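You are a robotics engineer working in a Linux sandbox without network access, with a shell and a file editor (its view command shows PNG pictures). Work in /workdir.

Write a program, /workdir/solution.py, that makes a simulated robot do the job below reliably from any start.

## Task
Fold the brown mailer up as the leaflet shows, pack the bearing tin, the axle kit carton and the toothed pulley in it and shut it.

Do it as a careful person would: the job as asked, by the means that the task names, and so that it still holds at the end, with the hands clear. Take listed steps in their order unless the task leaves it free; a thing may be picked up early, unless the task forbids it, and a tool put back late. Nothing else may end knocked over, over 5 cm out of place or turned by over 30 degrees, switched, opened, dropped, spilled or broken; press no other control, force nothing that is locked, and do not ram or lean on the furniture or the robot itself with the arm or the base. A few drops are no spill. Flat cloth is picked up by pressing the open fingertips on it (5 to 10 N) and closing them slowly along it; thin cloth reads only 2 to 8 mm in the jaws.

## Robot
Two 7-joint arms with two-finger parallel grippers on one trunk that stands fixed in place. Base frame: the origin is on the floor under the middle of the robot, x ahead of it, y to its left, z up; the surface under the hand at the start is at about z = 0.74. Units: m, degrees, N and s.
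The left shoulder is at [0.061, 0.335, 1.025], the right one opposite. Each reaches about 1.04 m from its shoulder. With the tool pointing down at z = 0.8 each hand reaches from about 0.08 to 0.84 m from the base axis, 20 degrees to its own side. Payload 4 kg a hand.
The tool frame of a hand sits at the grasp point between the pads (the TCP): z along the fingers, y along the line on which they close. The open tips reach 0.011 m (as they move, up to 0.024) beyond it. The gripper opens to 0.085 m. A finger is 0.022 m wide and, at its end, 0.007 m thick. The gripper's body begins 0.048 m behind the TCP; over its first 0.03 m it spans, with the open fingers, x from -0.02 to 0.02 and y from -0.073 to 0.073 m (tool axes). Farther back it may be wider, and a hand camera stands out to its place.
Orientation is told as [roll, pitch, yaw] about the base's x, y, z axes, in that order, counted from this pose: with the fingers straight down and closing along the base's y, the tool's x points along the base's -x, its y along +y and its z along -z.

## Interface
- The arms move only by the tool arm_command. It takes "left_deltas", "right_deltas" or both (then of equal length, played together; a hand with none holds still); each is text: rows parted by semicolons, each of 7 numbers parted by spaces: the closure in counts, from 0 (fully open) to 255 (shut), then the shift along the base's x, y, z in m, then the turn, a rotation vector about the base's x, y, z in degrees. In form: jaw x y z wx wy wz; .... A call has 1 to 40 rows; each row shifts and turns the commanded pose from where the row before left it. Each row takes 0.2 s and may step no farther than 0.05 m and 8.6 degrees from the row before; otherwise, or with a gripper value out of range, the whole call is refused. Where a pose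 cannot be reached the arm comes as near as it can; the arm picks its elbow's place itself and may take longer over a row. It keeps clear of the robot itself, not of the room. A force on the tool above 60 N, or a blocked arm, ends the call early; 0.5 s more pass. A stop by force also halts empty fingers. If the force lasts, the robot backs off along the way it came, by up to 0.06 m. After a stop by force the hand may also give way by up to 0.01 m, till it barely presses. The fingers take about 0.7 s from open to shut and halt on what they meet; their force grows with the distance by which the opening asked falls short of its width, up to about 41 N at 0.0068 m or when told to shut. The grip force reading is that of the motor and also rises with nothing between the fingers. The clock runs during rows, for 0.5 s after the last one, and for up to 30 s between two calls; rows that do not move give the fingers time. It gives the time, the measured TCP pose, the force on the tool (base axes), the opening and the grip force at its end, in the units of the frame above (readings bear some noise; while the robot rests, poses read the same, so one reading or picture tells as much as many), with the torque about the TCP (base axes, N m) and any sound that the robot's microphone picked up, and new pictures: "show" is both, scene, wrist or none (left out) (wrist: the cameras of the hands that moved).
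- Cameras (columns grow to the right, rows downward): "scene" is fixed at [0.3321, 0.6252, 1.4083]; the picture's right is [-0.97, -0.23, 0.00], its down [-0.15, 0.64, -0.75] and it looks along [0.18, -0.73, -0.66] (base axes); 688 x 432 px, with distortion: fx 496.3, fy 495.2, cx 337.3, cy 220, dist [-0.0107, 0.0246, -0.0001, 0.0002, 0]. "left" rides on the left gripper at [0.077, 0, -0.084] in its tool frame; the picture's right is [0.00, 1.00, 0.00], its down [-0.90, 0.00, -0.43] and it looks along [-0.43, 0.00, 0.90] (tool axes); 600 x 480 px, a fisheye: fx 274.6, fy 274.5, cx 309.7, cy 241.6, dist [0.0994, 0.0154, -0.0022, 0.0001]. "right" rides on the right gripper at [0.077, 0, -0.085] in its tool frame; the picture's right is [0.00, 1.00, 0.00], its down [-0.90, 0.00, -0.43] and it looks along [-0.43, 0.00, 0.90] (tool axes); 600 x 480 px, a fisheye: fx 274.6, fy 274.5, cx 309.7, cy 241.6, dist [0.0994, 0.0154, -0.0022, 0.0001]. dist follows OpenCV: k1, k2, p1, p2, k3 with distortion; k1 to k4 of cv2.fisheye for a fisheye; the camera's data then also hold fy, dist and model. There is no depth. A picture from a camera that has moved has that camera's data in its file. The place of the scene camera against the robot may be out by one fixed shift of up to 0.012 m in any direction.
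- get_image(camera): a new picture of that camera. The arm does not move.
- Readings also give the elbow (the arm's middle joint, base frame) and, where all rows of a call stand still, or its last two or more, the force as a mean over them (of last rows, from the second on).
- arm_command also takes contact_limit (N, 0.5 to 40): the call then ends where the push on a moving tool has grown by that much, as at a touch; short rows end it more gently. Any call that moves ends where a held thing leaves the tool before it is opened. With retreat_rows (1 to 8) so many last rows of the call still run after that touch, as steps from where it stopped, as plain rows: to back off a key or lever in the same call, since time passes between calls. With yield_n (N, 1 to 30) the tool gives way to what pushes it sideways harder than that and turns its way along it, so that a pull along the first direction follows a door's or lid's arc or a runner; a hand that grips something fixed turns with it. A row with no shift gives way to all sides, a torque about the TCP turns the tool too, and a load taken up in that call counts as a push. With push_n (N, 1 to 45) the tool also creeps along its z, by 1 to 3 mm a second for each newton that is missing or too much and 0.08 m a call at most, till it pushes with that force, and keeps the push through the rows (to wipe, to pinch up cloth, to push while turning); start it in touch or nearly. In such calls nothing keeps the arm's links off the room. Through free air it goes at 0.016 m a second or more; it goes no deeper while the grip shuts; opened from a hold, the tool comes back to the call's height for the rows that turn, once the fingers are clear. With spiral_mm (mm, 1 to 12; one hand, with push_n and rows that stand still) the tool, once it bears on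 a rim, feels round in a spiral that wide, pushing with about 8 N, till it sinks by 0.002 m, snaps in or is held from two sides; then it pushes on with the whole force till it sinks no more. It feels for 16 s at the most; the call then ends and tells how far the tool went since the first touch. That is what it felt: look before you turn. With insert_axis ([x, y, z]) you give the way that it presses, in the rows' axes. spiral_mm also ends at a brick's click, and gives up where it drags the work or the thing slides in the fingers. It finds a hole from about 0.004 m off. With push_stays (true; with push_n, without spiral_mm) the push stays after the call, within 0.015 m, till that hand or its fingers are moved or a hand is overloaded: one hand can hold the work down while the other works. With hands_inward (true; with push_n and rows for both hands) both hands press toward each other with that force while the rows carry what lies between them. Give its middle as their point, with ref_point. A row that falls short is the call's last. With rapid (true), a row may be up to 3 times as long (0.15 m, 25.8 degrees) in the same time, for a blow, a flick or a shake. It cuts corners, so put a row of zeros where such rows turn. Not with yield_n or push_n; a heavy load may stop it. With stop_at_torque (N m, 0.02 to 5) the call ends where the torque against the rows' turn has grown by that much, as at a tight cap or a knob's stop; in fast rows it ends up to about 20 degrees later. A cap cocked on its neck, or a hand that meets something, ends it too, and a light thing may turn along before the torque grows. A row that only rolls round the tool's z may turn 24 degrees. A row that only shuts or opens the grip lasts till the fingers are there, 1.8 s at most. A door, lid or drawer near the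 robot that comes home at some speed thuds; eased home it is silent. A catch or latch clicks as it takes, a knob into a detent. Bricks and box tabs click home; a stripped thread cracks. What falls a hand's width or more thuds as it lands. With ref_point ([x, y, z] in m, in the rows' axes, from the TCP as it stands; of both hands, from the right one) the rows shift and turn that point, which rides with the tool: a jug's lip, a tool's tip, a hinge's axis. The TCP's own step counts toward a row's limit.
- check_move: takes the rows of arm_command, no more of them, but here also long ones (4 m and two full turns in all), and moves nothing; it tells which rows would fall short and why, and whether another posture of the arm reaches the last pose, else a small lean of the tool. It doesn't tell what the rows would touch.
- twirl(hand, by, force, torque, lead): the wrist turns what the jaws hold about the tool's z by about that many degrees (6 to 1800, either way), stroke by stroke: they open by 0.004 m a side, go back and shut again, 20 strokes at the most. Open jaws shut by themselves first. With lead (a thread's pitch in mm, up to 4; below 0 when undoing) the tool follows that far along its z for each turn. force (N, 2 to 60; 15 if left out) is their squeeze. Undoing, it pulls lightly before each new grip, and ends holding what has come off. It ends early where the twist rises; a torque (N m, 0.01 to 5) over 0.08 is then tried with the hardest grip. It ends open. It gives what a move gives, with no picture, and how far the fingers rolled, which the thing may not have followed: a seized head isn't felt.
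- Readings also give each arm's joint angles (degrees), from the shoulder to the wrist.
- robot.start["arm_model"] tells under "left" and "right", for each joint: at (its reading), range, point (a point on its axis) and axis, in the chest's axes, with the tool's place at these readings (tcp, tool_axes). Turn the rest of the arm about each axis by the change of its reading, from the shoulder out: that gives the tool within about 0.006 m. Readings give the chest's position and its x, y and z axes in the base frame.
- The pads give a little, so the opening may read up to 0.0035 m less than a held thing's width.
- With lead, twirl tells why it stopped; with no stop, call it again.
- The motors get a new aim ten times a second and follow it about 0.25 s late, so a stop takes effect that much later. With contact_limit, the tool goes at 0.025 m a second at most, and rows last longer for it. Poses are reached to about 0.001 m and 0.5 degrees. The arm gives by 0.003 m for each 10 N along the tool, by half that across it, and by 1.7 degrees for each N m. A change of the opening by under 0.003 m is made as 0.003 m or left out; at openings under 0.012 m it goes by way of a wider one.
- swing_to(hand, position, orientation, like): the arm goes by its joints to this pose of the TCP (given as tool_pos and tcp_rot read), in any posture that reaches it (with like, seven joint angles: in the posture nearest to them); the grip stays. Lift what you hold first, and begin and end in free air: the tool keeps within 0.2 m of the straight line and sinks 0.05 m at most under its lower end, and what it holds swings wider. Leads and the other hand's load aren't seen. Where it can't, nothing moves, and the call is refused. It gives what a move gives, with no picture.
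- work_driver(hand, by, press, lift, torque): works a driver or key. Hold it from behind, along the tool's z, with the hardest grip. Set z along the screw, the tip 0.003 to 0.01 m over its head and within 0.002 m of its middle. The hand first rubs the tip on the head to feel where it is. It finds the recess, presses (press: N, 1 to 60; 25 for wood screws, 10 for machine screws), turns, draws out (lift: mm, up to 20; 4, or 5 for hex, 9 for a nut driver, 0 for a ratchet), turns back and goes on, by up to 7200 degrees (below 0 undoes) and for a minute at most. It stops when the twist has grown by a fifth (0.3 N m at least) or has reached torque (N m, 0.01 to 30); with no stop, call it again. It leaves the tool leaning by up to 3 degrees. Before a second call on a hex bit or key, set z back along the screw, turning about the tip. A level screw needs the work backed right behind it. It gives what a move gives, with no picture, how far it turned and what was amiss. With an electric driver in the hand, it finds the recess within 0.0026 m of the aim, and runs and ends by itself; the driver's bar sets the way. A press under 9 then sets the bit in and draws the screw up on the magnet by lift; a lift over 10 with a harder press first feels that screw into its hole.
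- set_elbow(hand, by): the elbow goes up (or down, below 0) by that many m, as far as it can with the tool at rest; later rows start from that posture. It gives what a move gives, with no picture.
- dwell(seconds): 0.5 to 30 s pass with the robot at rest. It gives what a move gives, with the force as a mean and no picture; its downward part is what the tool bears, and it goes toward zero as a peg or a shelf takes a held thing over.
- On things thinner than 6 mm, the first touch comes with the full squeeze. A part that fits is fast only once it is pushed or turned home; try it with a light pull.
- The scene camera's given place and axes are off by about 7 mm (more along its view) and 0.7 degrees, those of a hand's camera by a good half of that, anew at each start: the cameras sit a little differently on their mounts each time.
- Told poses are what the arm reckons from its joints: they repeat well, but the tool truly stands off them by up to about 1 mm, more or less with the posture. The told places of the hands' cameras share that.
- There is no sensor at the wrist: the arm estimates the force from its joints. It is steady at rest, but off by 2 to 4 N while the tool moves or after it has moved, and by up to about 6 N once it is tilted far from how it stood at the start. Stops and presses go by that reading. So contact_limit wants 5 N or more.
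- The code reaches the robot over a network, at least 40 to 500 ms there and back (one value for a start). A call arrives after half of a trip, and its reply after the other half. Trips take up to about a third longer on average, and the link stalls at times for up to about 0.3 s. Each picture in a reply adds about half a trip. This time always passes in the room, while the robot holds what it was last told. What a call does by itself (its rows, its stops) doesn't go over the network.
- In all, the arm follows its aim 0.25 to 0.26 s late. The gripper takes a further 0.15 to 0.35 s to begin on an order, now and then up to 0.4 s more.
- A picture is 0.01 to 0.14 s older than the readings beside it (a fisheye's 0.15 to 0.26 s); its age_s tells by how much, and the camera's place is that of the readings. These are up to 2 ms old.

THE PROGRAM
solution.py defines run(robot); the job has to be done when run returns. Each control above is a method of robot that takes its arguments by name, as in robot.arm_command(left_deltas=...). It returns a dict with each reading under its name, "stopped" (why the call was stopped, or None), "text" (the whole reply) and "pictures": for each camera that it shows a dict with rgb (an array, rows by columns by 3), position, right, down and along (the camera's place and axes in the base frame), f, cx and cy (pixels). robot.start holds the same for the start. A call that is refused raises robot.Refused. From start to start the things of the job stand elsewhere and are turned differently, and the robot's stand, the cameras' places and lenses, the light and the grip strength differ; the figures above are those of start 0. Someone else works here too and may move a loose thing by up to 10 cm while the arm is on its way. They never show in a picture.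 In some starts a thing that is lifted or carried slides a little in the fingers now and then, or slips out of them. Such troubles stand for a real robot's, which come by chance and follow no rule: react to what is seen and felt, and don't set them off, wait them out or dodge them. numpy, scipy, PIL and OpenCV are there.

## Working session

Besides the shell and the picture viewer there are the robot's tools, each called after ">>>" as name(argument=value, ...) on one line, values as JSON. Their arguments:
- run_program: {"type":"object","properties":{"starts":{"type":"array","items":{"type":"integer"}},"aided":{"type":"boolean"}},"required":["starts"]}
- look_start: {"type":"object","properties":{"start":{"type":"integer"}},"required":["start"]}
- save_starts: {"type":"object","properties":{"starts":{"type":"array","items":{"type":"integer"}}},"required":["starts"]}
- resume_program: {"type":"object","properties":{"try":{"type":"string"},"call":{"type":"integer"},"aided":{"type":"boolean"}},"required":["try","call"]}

Start 0 reads:
time_s: 0.0
left_tool_pos: [0.4448, 0.1159, 1.0646]
left_tcp_rot: [0.0, 0.0, -0.1]
left_wrist_force: [0.0, 0.0, 0.0]
left_ft_torque: [0.0, 0.0, 0.0]
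left_finger_gap: 0.0851
left_grasp_force: 0.0
left_joint angles: [7.5, 21.0, -31.6, 80.5, 10.9, 81.6, 141.1]
left_elbow: [0.207, 0.317, 1.4191]
right_tool_pos: [0.455, -0.2986, 1.0502]
right_tcp_rot: [0.0, 0.0, -0.2]
right_wrist_force: [0.0, 0.0, 0.0]
right_ft_torque: [0.0, 0.0, 0.0]
right_finger_gap: 0.0851
right_grasp_force: 0.0
right_joint angles: [-45.3, 36.3, -86.2, 89.9, 36.2, 87.8, 138.2]
right_elbow: [0.223, -0.511, 1.3679]
chest position: [0.0002, -0.0001, 1.0248]
chest axes: [[1.0, -0.0004, 0.0], [0.0004, 1.0, 0.0], [0.0, 0.0, 1.0]]
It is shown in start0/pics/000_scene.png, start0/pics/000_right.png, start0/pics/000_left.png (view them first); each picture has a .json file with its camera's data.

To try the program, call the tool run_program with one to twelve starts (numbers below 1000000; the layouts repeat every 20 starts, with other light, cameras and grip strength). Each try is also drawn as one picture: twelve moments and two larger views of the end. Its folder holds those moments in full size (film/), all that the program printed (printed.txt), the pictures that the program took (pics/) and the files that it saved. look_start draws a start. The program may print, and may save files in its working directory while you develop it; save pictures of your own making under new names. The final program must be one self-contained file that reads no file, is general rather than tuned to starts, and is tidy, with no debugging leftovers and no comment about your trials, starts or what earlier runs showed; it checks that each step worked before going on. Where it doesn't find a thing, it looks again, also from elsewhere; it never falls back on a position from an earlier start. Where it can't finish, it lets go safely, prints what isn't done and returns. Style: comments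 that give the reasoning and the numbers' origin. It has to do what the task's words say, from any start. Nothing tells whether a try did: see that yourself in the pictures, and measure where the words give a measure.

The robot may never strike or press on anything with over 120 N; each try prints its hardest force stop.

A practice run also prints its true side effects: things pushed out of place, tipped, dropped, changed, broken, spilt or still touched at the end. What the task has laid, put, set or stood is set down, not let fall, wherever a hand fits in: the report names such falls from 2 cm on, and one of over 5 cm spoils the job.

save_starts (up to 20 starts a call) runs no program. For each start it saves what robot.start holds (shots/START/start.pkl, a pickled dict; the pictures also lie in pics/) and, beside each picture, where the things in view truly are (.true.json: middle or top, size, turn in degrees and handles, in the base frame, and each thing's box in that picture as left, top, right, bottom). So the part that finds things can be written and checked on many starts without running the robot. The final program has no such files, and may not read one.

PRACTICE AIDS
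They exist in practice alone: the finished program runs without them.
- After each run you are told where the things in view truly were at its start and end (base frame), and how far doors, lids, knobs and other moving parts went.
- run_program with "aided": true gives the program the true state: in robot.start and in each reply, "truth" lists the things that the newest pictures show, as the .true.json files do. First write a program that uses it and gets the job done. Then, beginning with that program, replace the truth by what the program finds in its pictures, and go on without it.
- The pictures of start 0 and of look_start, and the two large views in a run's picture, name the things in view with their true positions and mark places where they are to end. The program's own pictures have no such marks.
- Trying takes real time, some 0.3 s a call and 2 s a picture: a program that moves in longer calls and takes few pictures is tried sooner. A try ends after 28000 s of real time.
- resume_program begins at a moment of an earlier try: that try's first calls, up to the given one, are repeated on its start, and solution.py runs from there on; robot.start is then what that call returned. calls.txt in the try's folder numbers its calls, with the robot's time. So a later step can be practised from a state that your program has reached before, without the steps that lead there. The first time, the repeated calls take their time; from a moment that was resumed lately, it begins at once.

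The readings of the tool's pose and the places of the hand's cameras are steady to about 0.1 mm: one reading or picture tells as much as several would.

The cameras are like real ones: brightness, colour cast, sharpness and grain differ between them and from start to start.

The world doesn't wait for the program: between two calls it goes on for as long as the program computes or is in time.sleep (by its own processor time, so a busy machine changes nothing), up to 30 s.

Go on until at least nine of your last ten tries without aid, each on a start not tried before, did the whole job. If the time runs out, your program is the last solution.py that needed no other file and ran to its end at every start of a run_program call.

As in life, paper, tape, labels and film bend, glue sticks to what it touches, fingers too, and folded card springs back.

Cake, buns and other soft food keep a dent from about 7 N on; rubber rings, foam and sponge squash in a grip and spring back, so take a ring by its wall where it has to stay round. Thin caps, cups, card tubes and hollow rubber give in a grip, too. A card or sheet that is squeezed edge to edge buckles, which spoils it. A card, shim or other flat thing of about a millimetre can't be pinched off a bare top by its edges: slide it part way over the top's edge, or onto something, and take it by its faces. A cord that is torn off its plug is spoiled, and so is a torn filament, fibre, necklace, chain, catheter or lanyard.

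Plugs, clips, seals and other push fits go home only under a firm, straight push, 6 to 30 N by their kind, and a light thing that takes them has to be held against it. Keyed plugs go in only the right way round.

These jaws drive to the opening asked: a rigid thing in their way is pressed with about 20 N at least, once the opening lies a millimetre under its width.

```bash
cd /workdir; ls -laR . | head -50; for f in start0/pics/*.json; do echo $f; cat $f; echo; done; nproc; free -g; python3 -c "import cv2, scipy, numpy; print(cv2.__version__, scipy.__version__, numpy.__version__)"
```

```text
.:
total 16
drwxr-xr-x  4 agent agent 4096 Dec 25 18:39 .
drwxr-xr-x 22 root  root  4096 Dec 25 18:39 ..
drwxr-xr-x  2 agent agent 4096 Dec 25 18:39 pics
drwxr-xr-x  3 agent agent 4096 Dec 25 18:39 start0

./pics:
total 8
drwxr-xr-x 2 agent agent 4096 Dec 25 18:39 .
drwxr-xr-x 4 agent agent 4096 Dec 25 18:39 ..

./start0:
total 12
drwxr-xr-x 3 agent agent 4096 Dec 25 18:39 .
drwxr-xr-x 4 agent agent 4096 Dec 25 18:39 ..
drwxr-xr-x 2 agent agent 4096 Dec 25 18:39 pics

./start0/pics:
total 1324
drwxr-xr-x 2 agent agent   4096 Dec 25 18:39 .
drwxr-xr-x 3 agent agent   4096 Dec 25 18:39 ..
-rw-r--r-- 1 agent agent    270 Jan  1  1970 000_left.json
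-rw-r--r-- 1 agent agent 439685 Jan  1  1970 000_left.png
-rw-r--r-- 1 agent agent    273 Jan  1  1970 000_right.json
-rw-r--r-- 1 agent agent 424960 Jan  1  1970 000_right.png
-rw-r--r-- 1 agent agent    276 Jan  1  1970 000_scene.json
-rw-r--r-- 1 agent agent 463081 Jan  1  1970 000_scene.png
start0/pics/000_left.json
{"position": [0.3676, 0.1166, 1.1495], "right": [0.0013, 1.0, 0.0006], "down": [0.9027, -0.0015, 0.4302], "along": [0.4302, -0.0002, -0.9027], "f": 274.6, "cx": 309.7, "cy": 241.6, "fy": 274.5, "dist": [0.0994, 0.0154, -0.0022, 0.0001], "model": "fisheye", "age_s": 0.2}
start0/pics/000_right.json
{"position": [0.3776, -0.2977, 1.1335], "right": [0.0042, 1.0, 0.0009], "down": [0.9027, -0.0043, 0.4301], "along": [0.4301, -0.0011, -0.9028], "f": 274.6, "cx": 309.7, "cy": 241.6, "fy": 274.5, "dist": [0.0994, 0.0154, -0.0022, 0.0001], "model": "fisheye", "age_s": 0.202}
start0/pics/000_scene.json
{"position": [0.3321, 0.6252, 1.4083], "right": [-0.9722, -0.2343, 0.0], "down": [-0.155, 0.6431, -0.7499], "along": [0.1757, -0.729, -0.6615], "f": 496.3, "cx": 337.3, "cy": 220.0, "fy": 495.2, "dist": [-0.0107, 0.0246, -0.0001, 0.0002, 0], "model": "radial", "age_s": 0.102}
2
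               total        used        free      shared  buff/cache   available
Mem:               3           0           3           0           0           3
Swap:              0           0           0
4.12.0 1.16.1 2.3.5
```

View /workdir/start0/pics/000_scene.png

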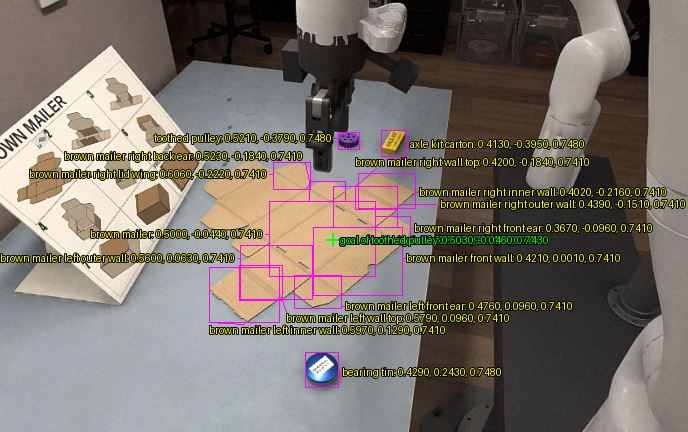

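View /workdir/start0/pics/000_right.png

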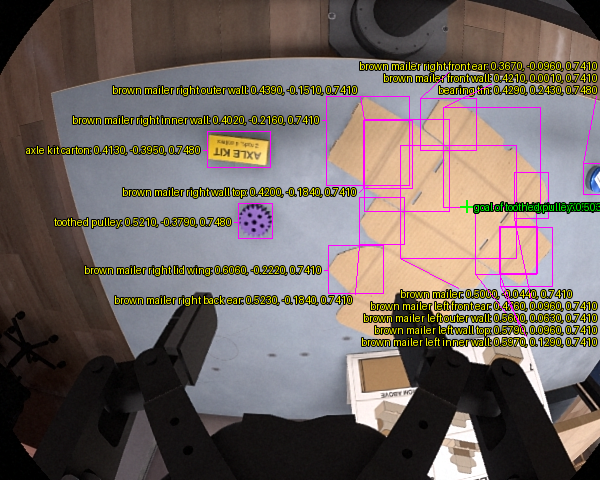

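View /workdir/start0/pics/000_left.png

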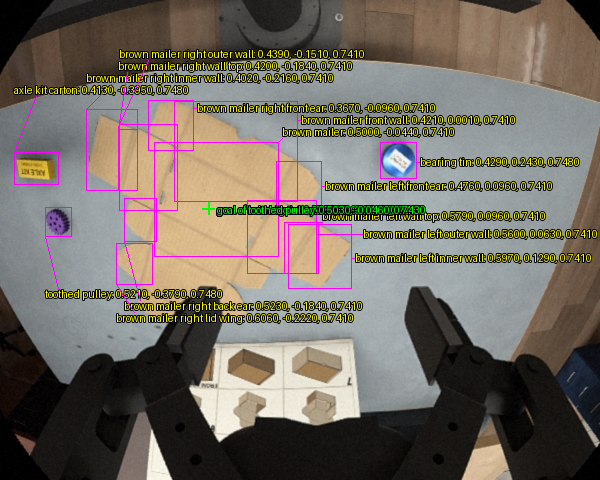

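>>> save_starts(starts=[0,1,2,3,4,5,6,7,8,9,10,11,12,13,14,15,16,17,18,19])

```text
shots/0: start.pkl, pics/000_scene.true.json, pics/000_right.true.json, pics/000_left.true.json
shots/1: start.pkl, pics/000_scene.true.json, pics/000_right.true.json, pics/000_left.true.json
shots/2: start.pkl, pics/000_scene.true.json, pics/000_right.true.json, pics/000_left.true.json
shots/3: start.pkl, pics/000_scene.true.json, pics/000_right.true.json, pics/000_left.true.json
shots/4: start.pkl, pics/000_scene.true.json, pics/000_right.true.json, pics/000_left.true.json
shots/5: start.pkl, pics/000_scene.true.json, pics/000_right.true.json, pics/000_left.true.json
shots/6: start.pkl, pics/000_scene.true.json, pics/000_right.true.json, pics/000_left.true.json
shots/7: start.pkl, pics/000_scene.true.json, pics/000_right.true.json, pics/000_left.true.json
shots/8: start.pkl, pics/000_scene.true.json, pics/000_right.true.json, pics/000_left.true.json
shots/9: start.pkl, pics/000_scene.true.json, pics/000_right.true.json, pics/000_left.true.json
shots/10: start.pkl, pics/000_scene.true.json, pics/000_right.true.json, pics/000_left.true.json
shots/11: start.pkl, pics/000_scene.true.json, pics/000_right.true.json, pics/000_left.true.json
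shots/12: start.pkl, pics/000_scene.true.json, pics/000_right.true.json, pics/000_left.true.json
shots/13: start.pkl, pics/000_scene.true.json, pics/000_right.true.json, pics/000_left.true.json
shots/14: start.pkl, pics/000_scene.true.json, pics/000_right.true.json, pics/000_left.true.json
shots/15: start.pkl, pics/000_scene.true.json, pics/000_right.true.json, pics/000_left.true.json
shots/16: start.pkl, pics/000_scene.true.json, pics/000_right.true.json, pics/000_left.true.json
shots/17: start.pkl, pics/000_scene.true.json, pics/000_right.true.json, pics/000_left.true.json
shots/18: start.pkl, pics/000_scene.true.json, pics/000_right.true.json, pics/000_left.true.json
shots/19: start.pkl, pics/000_scene.true.json, pics/000_right.true.json, pics/000_left.true.json
```

```bash
cd /workdir; ls -R shots/0; python3 -c "
import json,pickle
for c in ['scene','left']:
    d=json.load(open(f'shots/0/pics/000_{c}.true.json'))
    print(type(d))
    for t in (d if isinstance(d,list) else d.items()): print(t)
    print()
s=pickle.load(open('shots/0/start.pkl','rb'))
for k,v in s.items():
    if k=='pictures':
        for c,p in v.items(): print(c,{a:(b if a!='rgb' else b.shape) for a,b in p.items()})
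    else: print(k,repr(v))
"
```

```text
shots/0:
pics
start.pkl

shots/0/pics:
000_left.json
000_left.png
000_left.true.json
000_right.json
000_right.png
000_right.true.json
000_scene.json
000_scene.png
000_scene.true.json
<class 'dict'>
('time_s', 0.0)
('things', [{'name': 'brown mailer', 'centre': [0.5, -0.044, 0.741], 'size': [0.176, 0.113, 0.003], 'yaw': -119.0, 'tilt': 0, 'foot_top_z': [0.74, 0.743], 'box': [269, 201, 375, 276]}, {'name': 'bearing tin', 'centre': [0.429, 0.243, 0.748], 'size': [0.049, 0.049, 0.016], 'yaw': -124.0, 'tilt': 0, 'foot_top_z': [0.74, 0.756], 'box': [305, 352, 338, 387]}, {'name': 'brown mailer inside', 'top': [0.503, -0.046, 0.743], 'size': [0.132, 0.086], 'yaw': -119.0}, {'name': 'axle kit carton', 'centre': [0.413, -0.395, 0.748], 'size': [0.084, 0.034, 0.016], 'yaw': -99.0, 'tilt': 0, 'foot_top_z': [0.74, 0.756], 'box': [381, 130, 406, 156]}, {'name': 'toothed pulley', 'centre': [0.521, -0.379, 0.748], 'size': [0.051, 0.051, 0.016], 'yaw': -81.0, 'tilt': 0, 'foot_top_z': [0.74, 0.756], 'box': [338, 132, 359, 149]}, {'name': 'brown mailer right inner wall', 'centre': [0.402, -0.216, 0.741], 'handles': [[0.389, -0.239, 0.741]], 'moves': 'turns', 'axis': [-0.87, 0.49, 0.0], 'pivot': [0.419, -0.187, 0.741], 'now': 0.0, 'shut_open': [90.0, 0.0], 'box': [358, 173, 415, 208]}, {'name': 'brown mailer left front ear', 'centre': [0.476, 0.096, 0.741], 'handles': [[0.489, 0.111, 0.741]], 'moves': 'turns', 'axis': [0.87, -0.49, 0.0], 'pivot': [0.461, 0.075, 0.741], 'now': -0.0, 'shut_open': [90.0, 0.0], 'box': [294, 275, 341, 308]}, {'name': 'brown mailer right wall top', 'centre': [0.42, -0.184, 0.741], 'moves': 'turns', 'axis': [-0.87, 0.49, 0.0], 'pivot': [0.422, -0.181, 0.741], 'now': 0.0, 'shut_open': [90.0, 0.0], 'box': [355, 186, 397, 209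]}, {'name': 'brown mailer right back ear', 'centre': [0.523, -0.184, 0.741], 'handles': [[0.511, -0.199, 0.741]], 'moves': 'turns', 'axis': [-0.87, 0.49, 0.0], 'pivot': [0.538, -0.163, 0.741], 'now': 0.0, 'shut_open': [90.0, 0.0], 'box': [309, 181, 345, 201]}, {'name': 'brown mailer right outer wall', 'centre': [0.439, -0.151, 0.741], 'moves': 'turns', 'axis': [-0.87, 0.49, 0.0], 'pivot': [0.456, -0.121, 0.741], 'now': -0.0, 'shut_open': [90.0, 0.0], 'box': [333, 186, 397, 227]}, {'name': 'brown mailer front wall', 'centre': [0.421, 0.001, 0.741], 'moves': 'turns', 'axis': [0.49, 0.87, 0.0], 'pivot': [0.45, -0.016, 0.741], 'now': 0.0, 'shut_open': [90.0, 0.0], 'box': [313, 227, 402, 295]}, {'name': 'brown mailer left outer wall', 'centre': [0.56, 0.063, 0.741], 'moves': 'turns', 'axis': [0.87, -0.49, 0.0], 'pivot': [0.543, 0.033, 0.741], 'now': -0.0, 'shut_open': [90.0, 0.0], 'box': [240, 245, 312, 299]}, {'name': 'brown mailer left wall top', 'centre': [0.579, 0.096, 0.741], 'moves': 'turns', 'axis': [0.87, -0.49, 0.0], 'pivot': [0.577, 0.093, 0.741], 'now': 0.0, 'shut_open': [90.0, 0.0], 'box': [239, 265, 282, 300]}, {'name': 'brown mailer right lid wing', 'centre': [0.606, -0.222, 0.741], 'handles': [[0.603, -0.25, 0.741]], 'moves': 'turns', 'axis': [-0.87, 0.49, 0.0], 'pivot': [0.617, -0.199, 0.741], 'now': 0.0, 'shut_open': [90.0, 0.0], 'box': [273, 162, 310, 189]}, {'name': 'brown mailer left inner wall', 'centre': [0.597, 0.129, 0.741], 'handles': [[0.61, 0.152, 0.741]], 'moves': 'turns', 'axis': [0.87, -0.49, 0.0], 'pivot': [0.58, 0.099, 0.741], 'now': 0.0, 'shut_open': [90.0, 0.0], 'box': [209, 267, 279, 322]}, {'name': 'brown mailer right front ear', 'centre': [0.367, -0.096, 0.741], 'handles': [[0.361, -0.114, 0.741]], 'moves': 'turns', 'axis': [-0.87, 0.49,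 0.0], 'pivot': [0.378, -0.073, 0.741], 'now': -0.0, 'shut_open': [90.0, 0.0], 'box': [375, 216, 410, 244]}])

<class 'dict'>
('time_s', 0.0)
('things', [{'name': 'brown mailer', 'centre': [0.5, -0.044, 0.741], 'size': [0.176, 0.113, 0.003], 'yaw': -119.0, 'tilt': 0, 'foot_top_z': [0.74, 0.743], 'box': [154, 142, 278, 256]}, {'name': 'bearing tin', 'centre': [0.429, 0.243, 0.748], 'size': [0.049, 0.049, 0.016], 'yaw': -124.0, 'tilt': 0, 'foot_top_z': [0.74, 0.756], 'box': [380, 142, 416, 178]}, {'name': 'brown mailer inside', 'top': [0.503, -0.046, 0.743], 'size': [0.132, 0.086], 'yaw': -119.0}, {'name': 'axle kit carton', 'centre': [0.413, -0.395, 0.748], 'size': [0.084, 0.034, 0.016], 'yaw': -99.0, 'tilt': 0, 'foot_top_z': [0.74, 0.756], 'box': [14, 152, 58, 184]}, {'name': 'toothed pulley', 'centre': [0.521, -0.379, 0.748], 'size': [0.051, 0.051, 0.016], 'yaw': -81.0, 'tilt': 0, 'foot_top_z': [0.74, 0.756], 'box': [45, 207, 71, 236]}, {'name': 'brown mailer right inner wall', 'centre': [0.402, -0.216, 0.741], 'handles': [[0.389, -0.239, 0.741]], 'moves': 'turns', 'axis': [-0.87, 0.49, 0.0], 'pivot': [0.419, -0.187, 0.741], 'now': 0.0, 'shut_open': [90.0, 0.0], 'box': [86, 109, 137, 190]}, {'name': 'brown mailer left front ear', 'centre': [0.476, 0.096, 0.741], 'handles': [[0.489, 0.111, 0.741]], 'moves': 'turns', 'axis': [0.87, -0.49, 0.0], 'pivot': [0.461, 0.075, 0.741], 'now': -0.0, 'shut_open': [90.0, 0.0], 'box': [276, 161, 321, 212]}, {'name': 'brown mailer right wall top', 'centre': [0.42, -0.184, 0.741], 'moves': 'turns', 'axis': [-0.87, 0.49, 0.0], 'pivot': [0.422, -0.181, 0.741], 'now': 0.0, 'shut_open': [90.0, 0.0], 'box': [118, 129, 137, 190]}, {'name': 'brown mailer right back ear', 'centre': [0.523, -0.184, 0.741], 'handles': [[0.511, -0.199, 0.741]], 'moves':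 'turns', 'axis': [-0.87, 0.49, 0.0], 'pivot': [0.538, -0.163, 0.741], 'now': 0.0, 'shut_open': [90.0, 0.0], 'box': [124, 198, 156, 241]}, {'name': 'brown mailer right outer wall', 'centre': [0.439, -0.151, 0.741], 'moves': 'turns', 'axis': [-0.87, 0.49, 0.0], 'pivot': [0.456, -0.121, 0.741], 'now': -0.0, 'shut_open': [90.0, 0.0], 'box': [119, 124, 177, 210]}, {'name': 'brown mailer front wall', 'centre': [0.421, 0.001, 0.741], 'moves': 'turns', 'axis': [0.49, 0.87, 0.0], 'pivot': [0.45, -0.016, 0.741], 'now': 0.0, 'shut_open': [90.0, 0.0], 'box': [174, 101, 297, 201]}, {'name': 'brown mailer left outer wall', 'centre': [0.56, 0.063, 0.741], 'moves': 'turns', 'axis': [0.87, -0.49, 0.0], 'pivot': [0.543, 0.033, 0.741], 'now': -0.0, 'shut_open': [90.0, 0.0], 'box': [247, 200, 316, 273]}, {'name': 'brown mailer left wall top', 'centre': [0.579, 0.096, 0.741], 'moves': 'turns', 'axis': [0.87, -0.49, 0.0], 'pivot': [0.577, 0.093, 0.741], 'now': 0.0, 'shut_open': [90.0, 0.0], 'box': [284, 222, 318, 273]}, {'name': 'brown mailer right lid wing', 'centre': [0.606, -0.222, 0.741], 'handles': [[0.603, -0.25, 0.741]], 'moves': 'turns', 'axis': [-0.87, 0.49, 0.0], 'pivot': [0.617, -0.199, 0.741], 'now': 0.0, 'shut_open': [90.0, 0.0], 'box': [116, 243, 152, 284]}, {'name': 'brown mailer left inner wall', 'centre': [0.597, 0.129, 0.741], 'handles': [[0.61, 0.152, 0.741]], 'moves': 'turns', 'axis': [0.87, -0.49, 0.0], 'pivot': [0.58, 0.099, 0.741], 'now': 0.0, 'shut_open': [90.0, 0.0], 'box': [288, 224, 351, 288]}, {'name': 'brown mailer right front ear', 'centre': [0.367, -0.096, 0.741], 'handles': [[0.361, -0.114, 0.741]], 'moves': 'turns', 'axis': [-0.87, 0.49, 0.0], 'pivot': [0.378, -0.073, 0.741], 'now': -0.0, 'shut_open': [90.0, 0.0], 'box': [148, 100, 193, 150]}])

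stopped None
text 'time_s: 0.0\nleft_tool_pos: [0.4448, 0.1159, 1.0646]\nleft_tcp_rot: [0.0, 0.0, -0.1]\nleft_wrist_force: [0.0, 0.0, 0.0]\nleft_ft_torque: [0.0, 0.0, 0.0]\nleft_finger_gap: 0.0851\nleft_grasp_force: 0.0\nleft_joint angles: [7.5, 21.0, -31.6, 80.5, 10.9, 81.6, 141.1]\nleft_elbow: [0.207, 0.317, 1.4191]\nright_tool_pos: [0.455, -0.2986, 1.0502]\nright_tcp_rot: [0.0, 0.0, -0.2]\nright_wrist_force: [0.0, 0.0, 0.0]\nright_ft_torque: [0.0, 0.0, 0.0]\nright_finger_gap: 0.0851\nright_grasp_force: 0.0\nright_joint angles: [-45.3, 36.3, -86.2, 89.9, 36.2, 87.8, 138.2]\nright_elbow: [0.223, -0.511, 1.3679]\nchest position: [0.0002, -0.0001, 1.0248]\nchest axes: [[1.0, -0.0004, 0.0], [0.0004, 1.0, 0.0], [0.0, 0.0, 1.0]]'
time_s 0.0
left_tool_pos [0.4448, 0.1159, 1.0646]
left_tcp_rot [0.0, 0.0, -0.1]
left_wrist_force [0.0, 0.0, 0.0]
left_ft_torque [0.0, 0.0, 0.0]
left_finger_gap 0.0851
left_grasp_force 0.0
left_joint angles [7.5, 21.0, -31.6, 80.5, 10.9, 81.6, 141.1]
left_elbow [0.207, 0.317, 1.4191]
right_tool_pos [0.455, -0.2986, 1.0502]
right_tcp_rot [0.0, 0.0, -0.2]
right_wrist_force [0.0, 0.0, 0.0]
right_ft_torque [0.0, 0.0, 0.0]
right_finger_gap 0.0851
right_grasp_force 0.0
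right_joint angles [-45.3, 36.3, -86.2, 89.9, 36.2, 87.8, 138.2]
right_elbow [0.223, -0.511, 1.3679]
chest position [0.0002, -0.0001, 1.0248]
chest axes [[1.0, -0.0004, 0.0], [0.0004, 1.0, 0.0], [0.0, 0.0, 1.0]]
scene {'position': array([0.3321, 0.6252, 1.4083]), 'right': array([-0.9722, -0.2343,  0.    ]), 'down': array([-0.155 ,  0.6431, -0.7499]), 'along': array([ 0.1757, -0.729 , -0.6615]), 'f': 496.3, 'cx': 337.3, 'cy': 220.0, 'fy': 495.2, 'dist': array([-0.0107,  0.0246, -0.0001,  0.0002,  0.    ]), 'model': 'radial', 'age_s': 0.102, 'rgb': (432, 688, 3)}
right {'position': array([ 0.3776, -0.2977,  1.1335]), 'right': array([4.2e-03, 1.0e+00, 9.0e-04]), 'down': array([ 0.9027, -0.0043,  0.4301]), 'along': array([ 0.4301, -0.0011, -0.9028]), 'f': 274.6, 'cx': 309.7, 'cy': 241.6, 'fy': 274.5, 'dist': array([ 0.0994,  0.0154, -0.0022,  0.0001]), 'model': 'fisheye', 'age_s': 0.202, 'rgb': (480, 600, 3)}
left {'position': array([0.3676, 0.1166, 1.1495]), 'right': array([1.3e-03, 1.0e+00, 6.0e-04]), 'down': array([ 0.9027, -0.0015,  0.4302]), 'along': array([ 4.302e-01, -2.000e-04, -9.027e-01]), 'f': 274.6, 'cx': 309.7, 'cy': 241.6, 'fy': 274.5, 'dist': array([ 0.0994,  0.0154, -0.0022,  0.0001]), 'model': 'fisheye', 'age_s': 0.2, 'rgb': (480, 600, 3)}
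arm_model {'left': {'at': [7.47, 20.98, -31.64, 80.51, 10.94, 81.57, 141.05], 'range': [[-175.0, 175.0], [-126.0, 126.0], [-175.0, 175.0], [2.0, 145.0], [-175.0, 175.0], [-117.0, 117.0], [-175.0, 175.0]], 'point': [[0.06, 0.33, -0.1284], [0.0607, 0.3353, 0.0], [0.1362, 0.3319, 0.1964], [0.2071, 0.3171, 0.3941], [0.3635, 0.1823, 0.3647], [0.4448, 0.1163, 0.3492], [0.4447, 0.1161, 0.1817]], 'axis': [[0.0, 0.0, -1.0], [0.1299, 0.9915, 0.0], [0.355, -0.0465, 0.9337], [0.5963, 0.7804, -0.1879], [0.7687, -0.6226, -0.1467], [0.6294, 0.7771, -0.0001], [-0.0001, 0.0, -1.0]], 'slides': [False, False, False, False, False, False, False], 'tcp': [0.4447, 0.1161, 0.0396], 'tool_axes': [[-1.0, 0.001, 0.0001], [0.001, 1.0, 0.0], [-0.0001, 0.0, -1.0]]}, 'right': {'at': [-45.26, 36.27, -86.16, 89.87, 36.19, 87.81, 138.23], 'range': [[-175.0, 175.0], [-126.0, 126.0], [-175.0, 175.0], [2.0, 145.0], [-175.0, 175.0], [-117.0, 117.0], [-175.0, 175.0]], 'point': [[0.06, -0.33, -0.1284], [0.0562, -0.3338, 0.0], [0.1393, -0.4267, 0.1696], [0.2236, -0.5111, 0.343], [0.3761, -0.369, 0.3389], [0.4552, -0.2987, 0.3349], [0.4551, -0.2984, 0.1674]], 'axis': [[0.0, 0.0, 1.0], [0.7103, 0.7039, 0.0], [-0.4164, 0.4202, -0.8062], [-0.5186, 0.6185, 0.5903], [-0.7477, -0.663, 0.0378], [-0.6634, 0.7482, 0.0003], [-0.0001, -0.0005, 1.0]], 'slides': [False, False, False, False, False, False, False], 'tcp': [0.4551, -0.2984, 0.0254], 'tool_axes': [[-1.0, 0.0036, -0.0001], [0.0036, 1.0, 0.0005], [0.0001, 0.0005, -1.0]]}}
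```

```bash
cd /workdir; mkdir -p dev/v; python3 -c "
import cv2,numpy as np
for c in ['scene','left','right']:
    ims=[cv2.imread(f'shots/{i}/pics/000_{c}.png') for i in range(20)]
    ims=[cv2.putText(im.copy(),str(i),(10,30),0,1,(0,255,255),2) for i,im in enumerate(ims)]
    for k in range(2):
        s=ims[k*10:k*10+10]
        s=s+[np.zeros_like(s[0])]*2
        cv2.imwrite(f'dev/v/{c}{k}.png',np.vstack([np.hstack(s[r*3:r*3+3]) for r in range(4)]))
im=cv2.imread('shots/0/pics/000_scene.png'); cv2.imwrite('dev/v/a.png',cv2.resize(im,None,fx=2.5,fy=2.5,interpolation=cv2.INTER_CUBIC))
"
```

```text
(no output)
```

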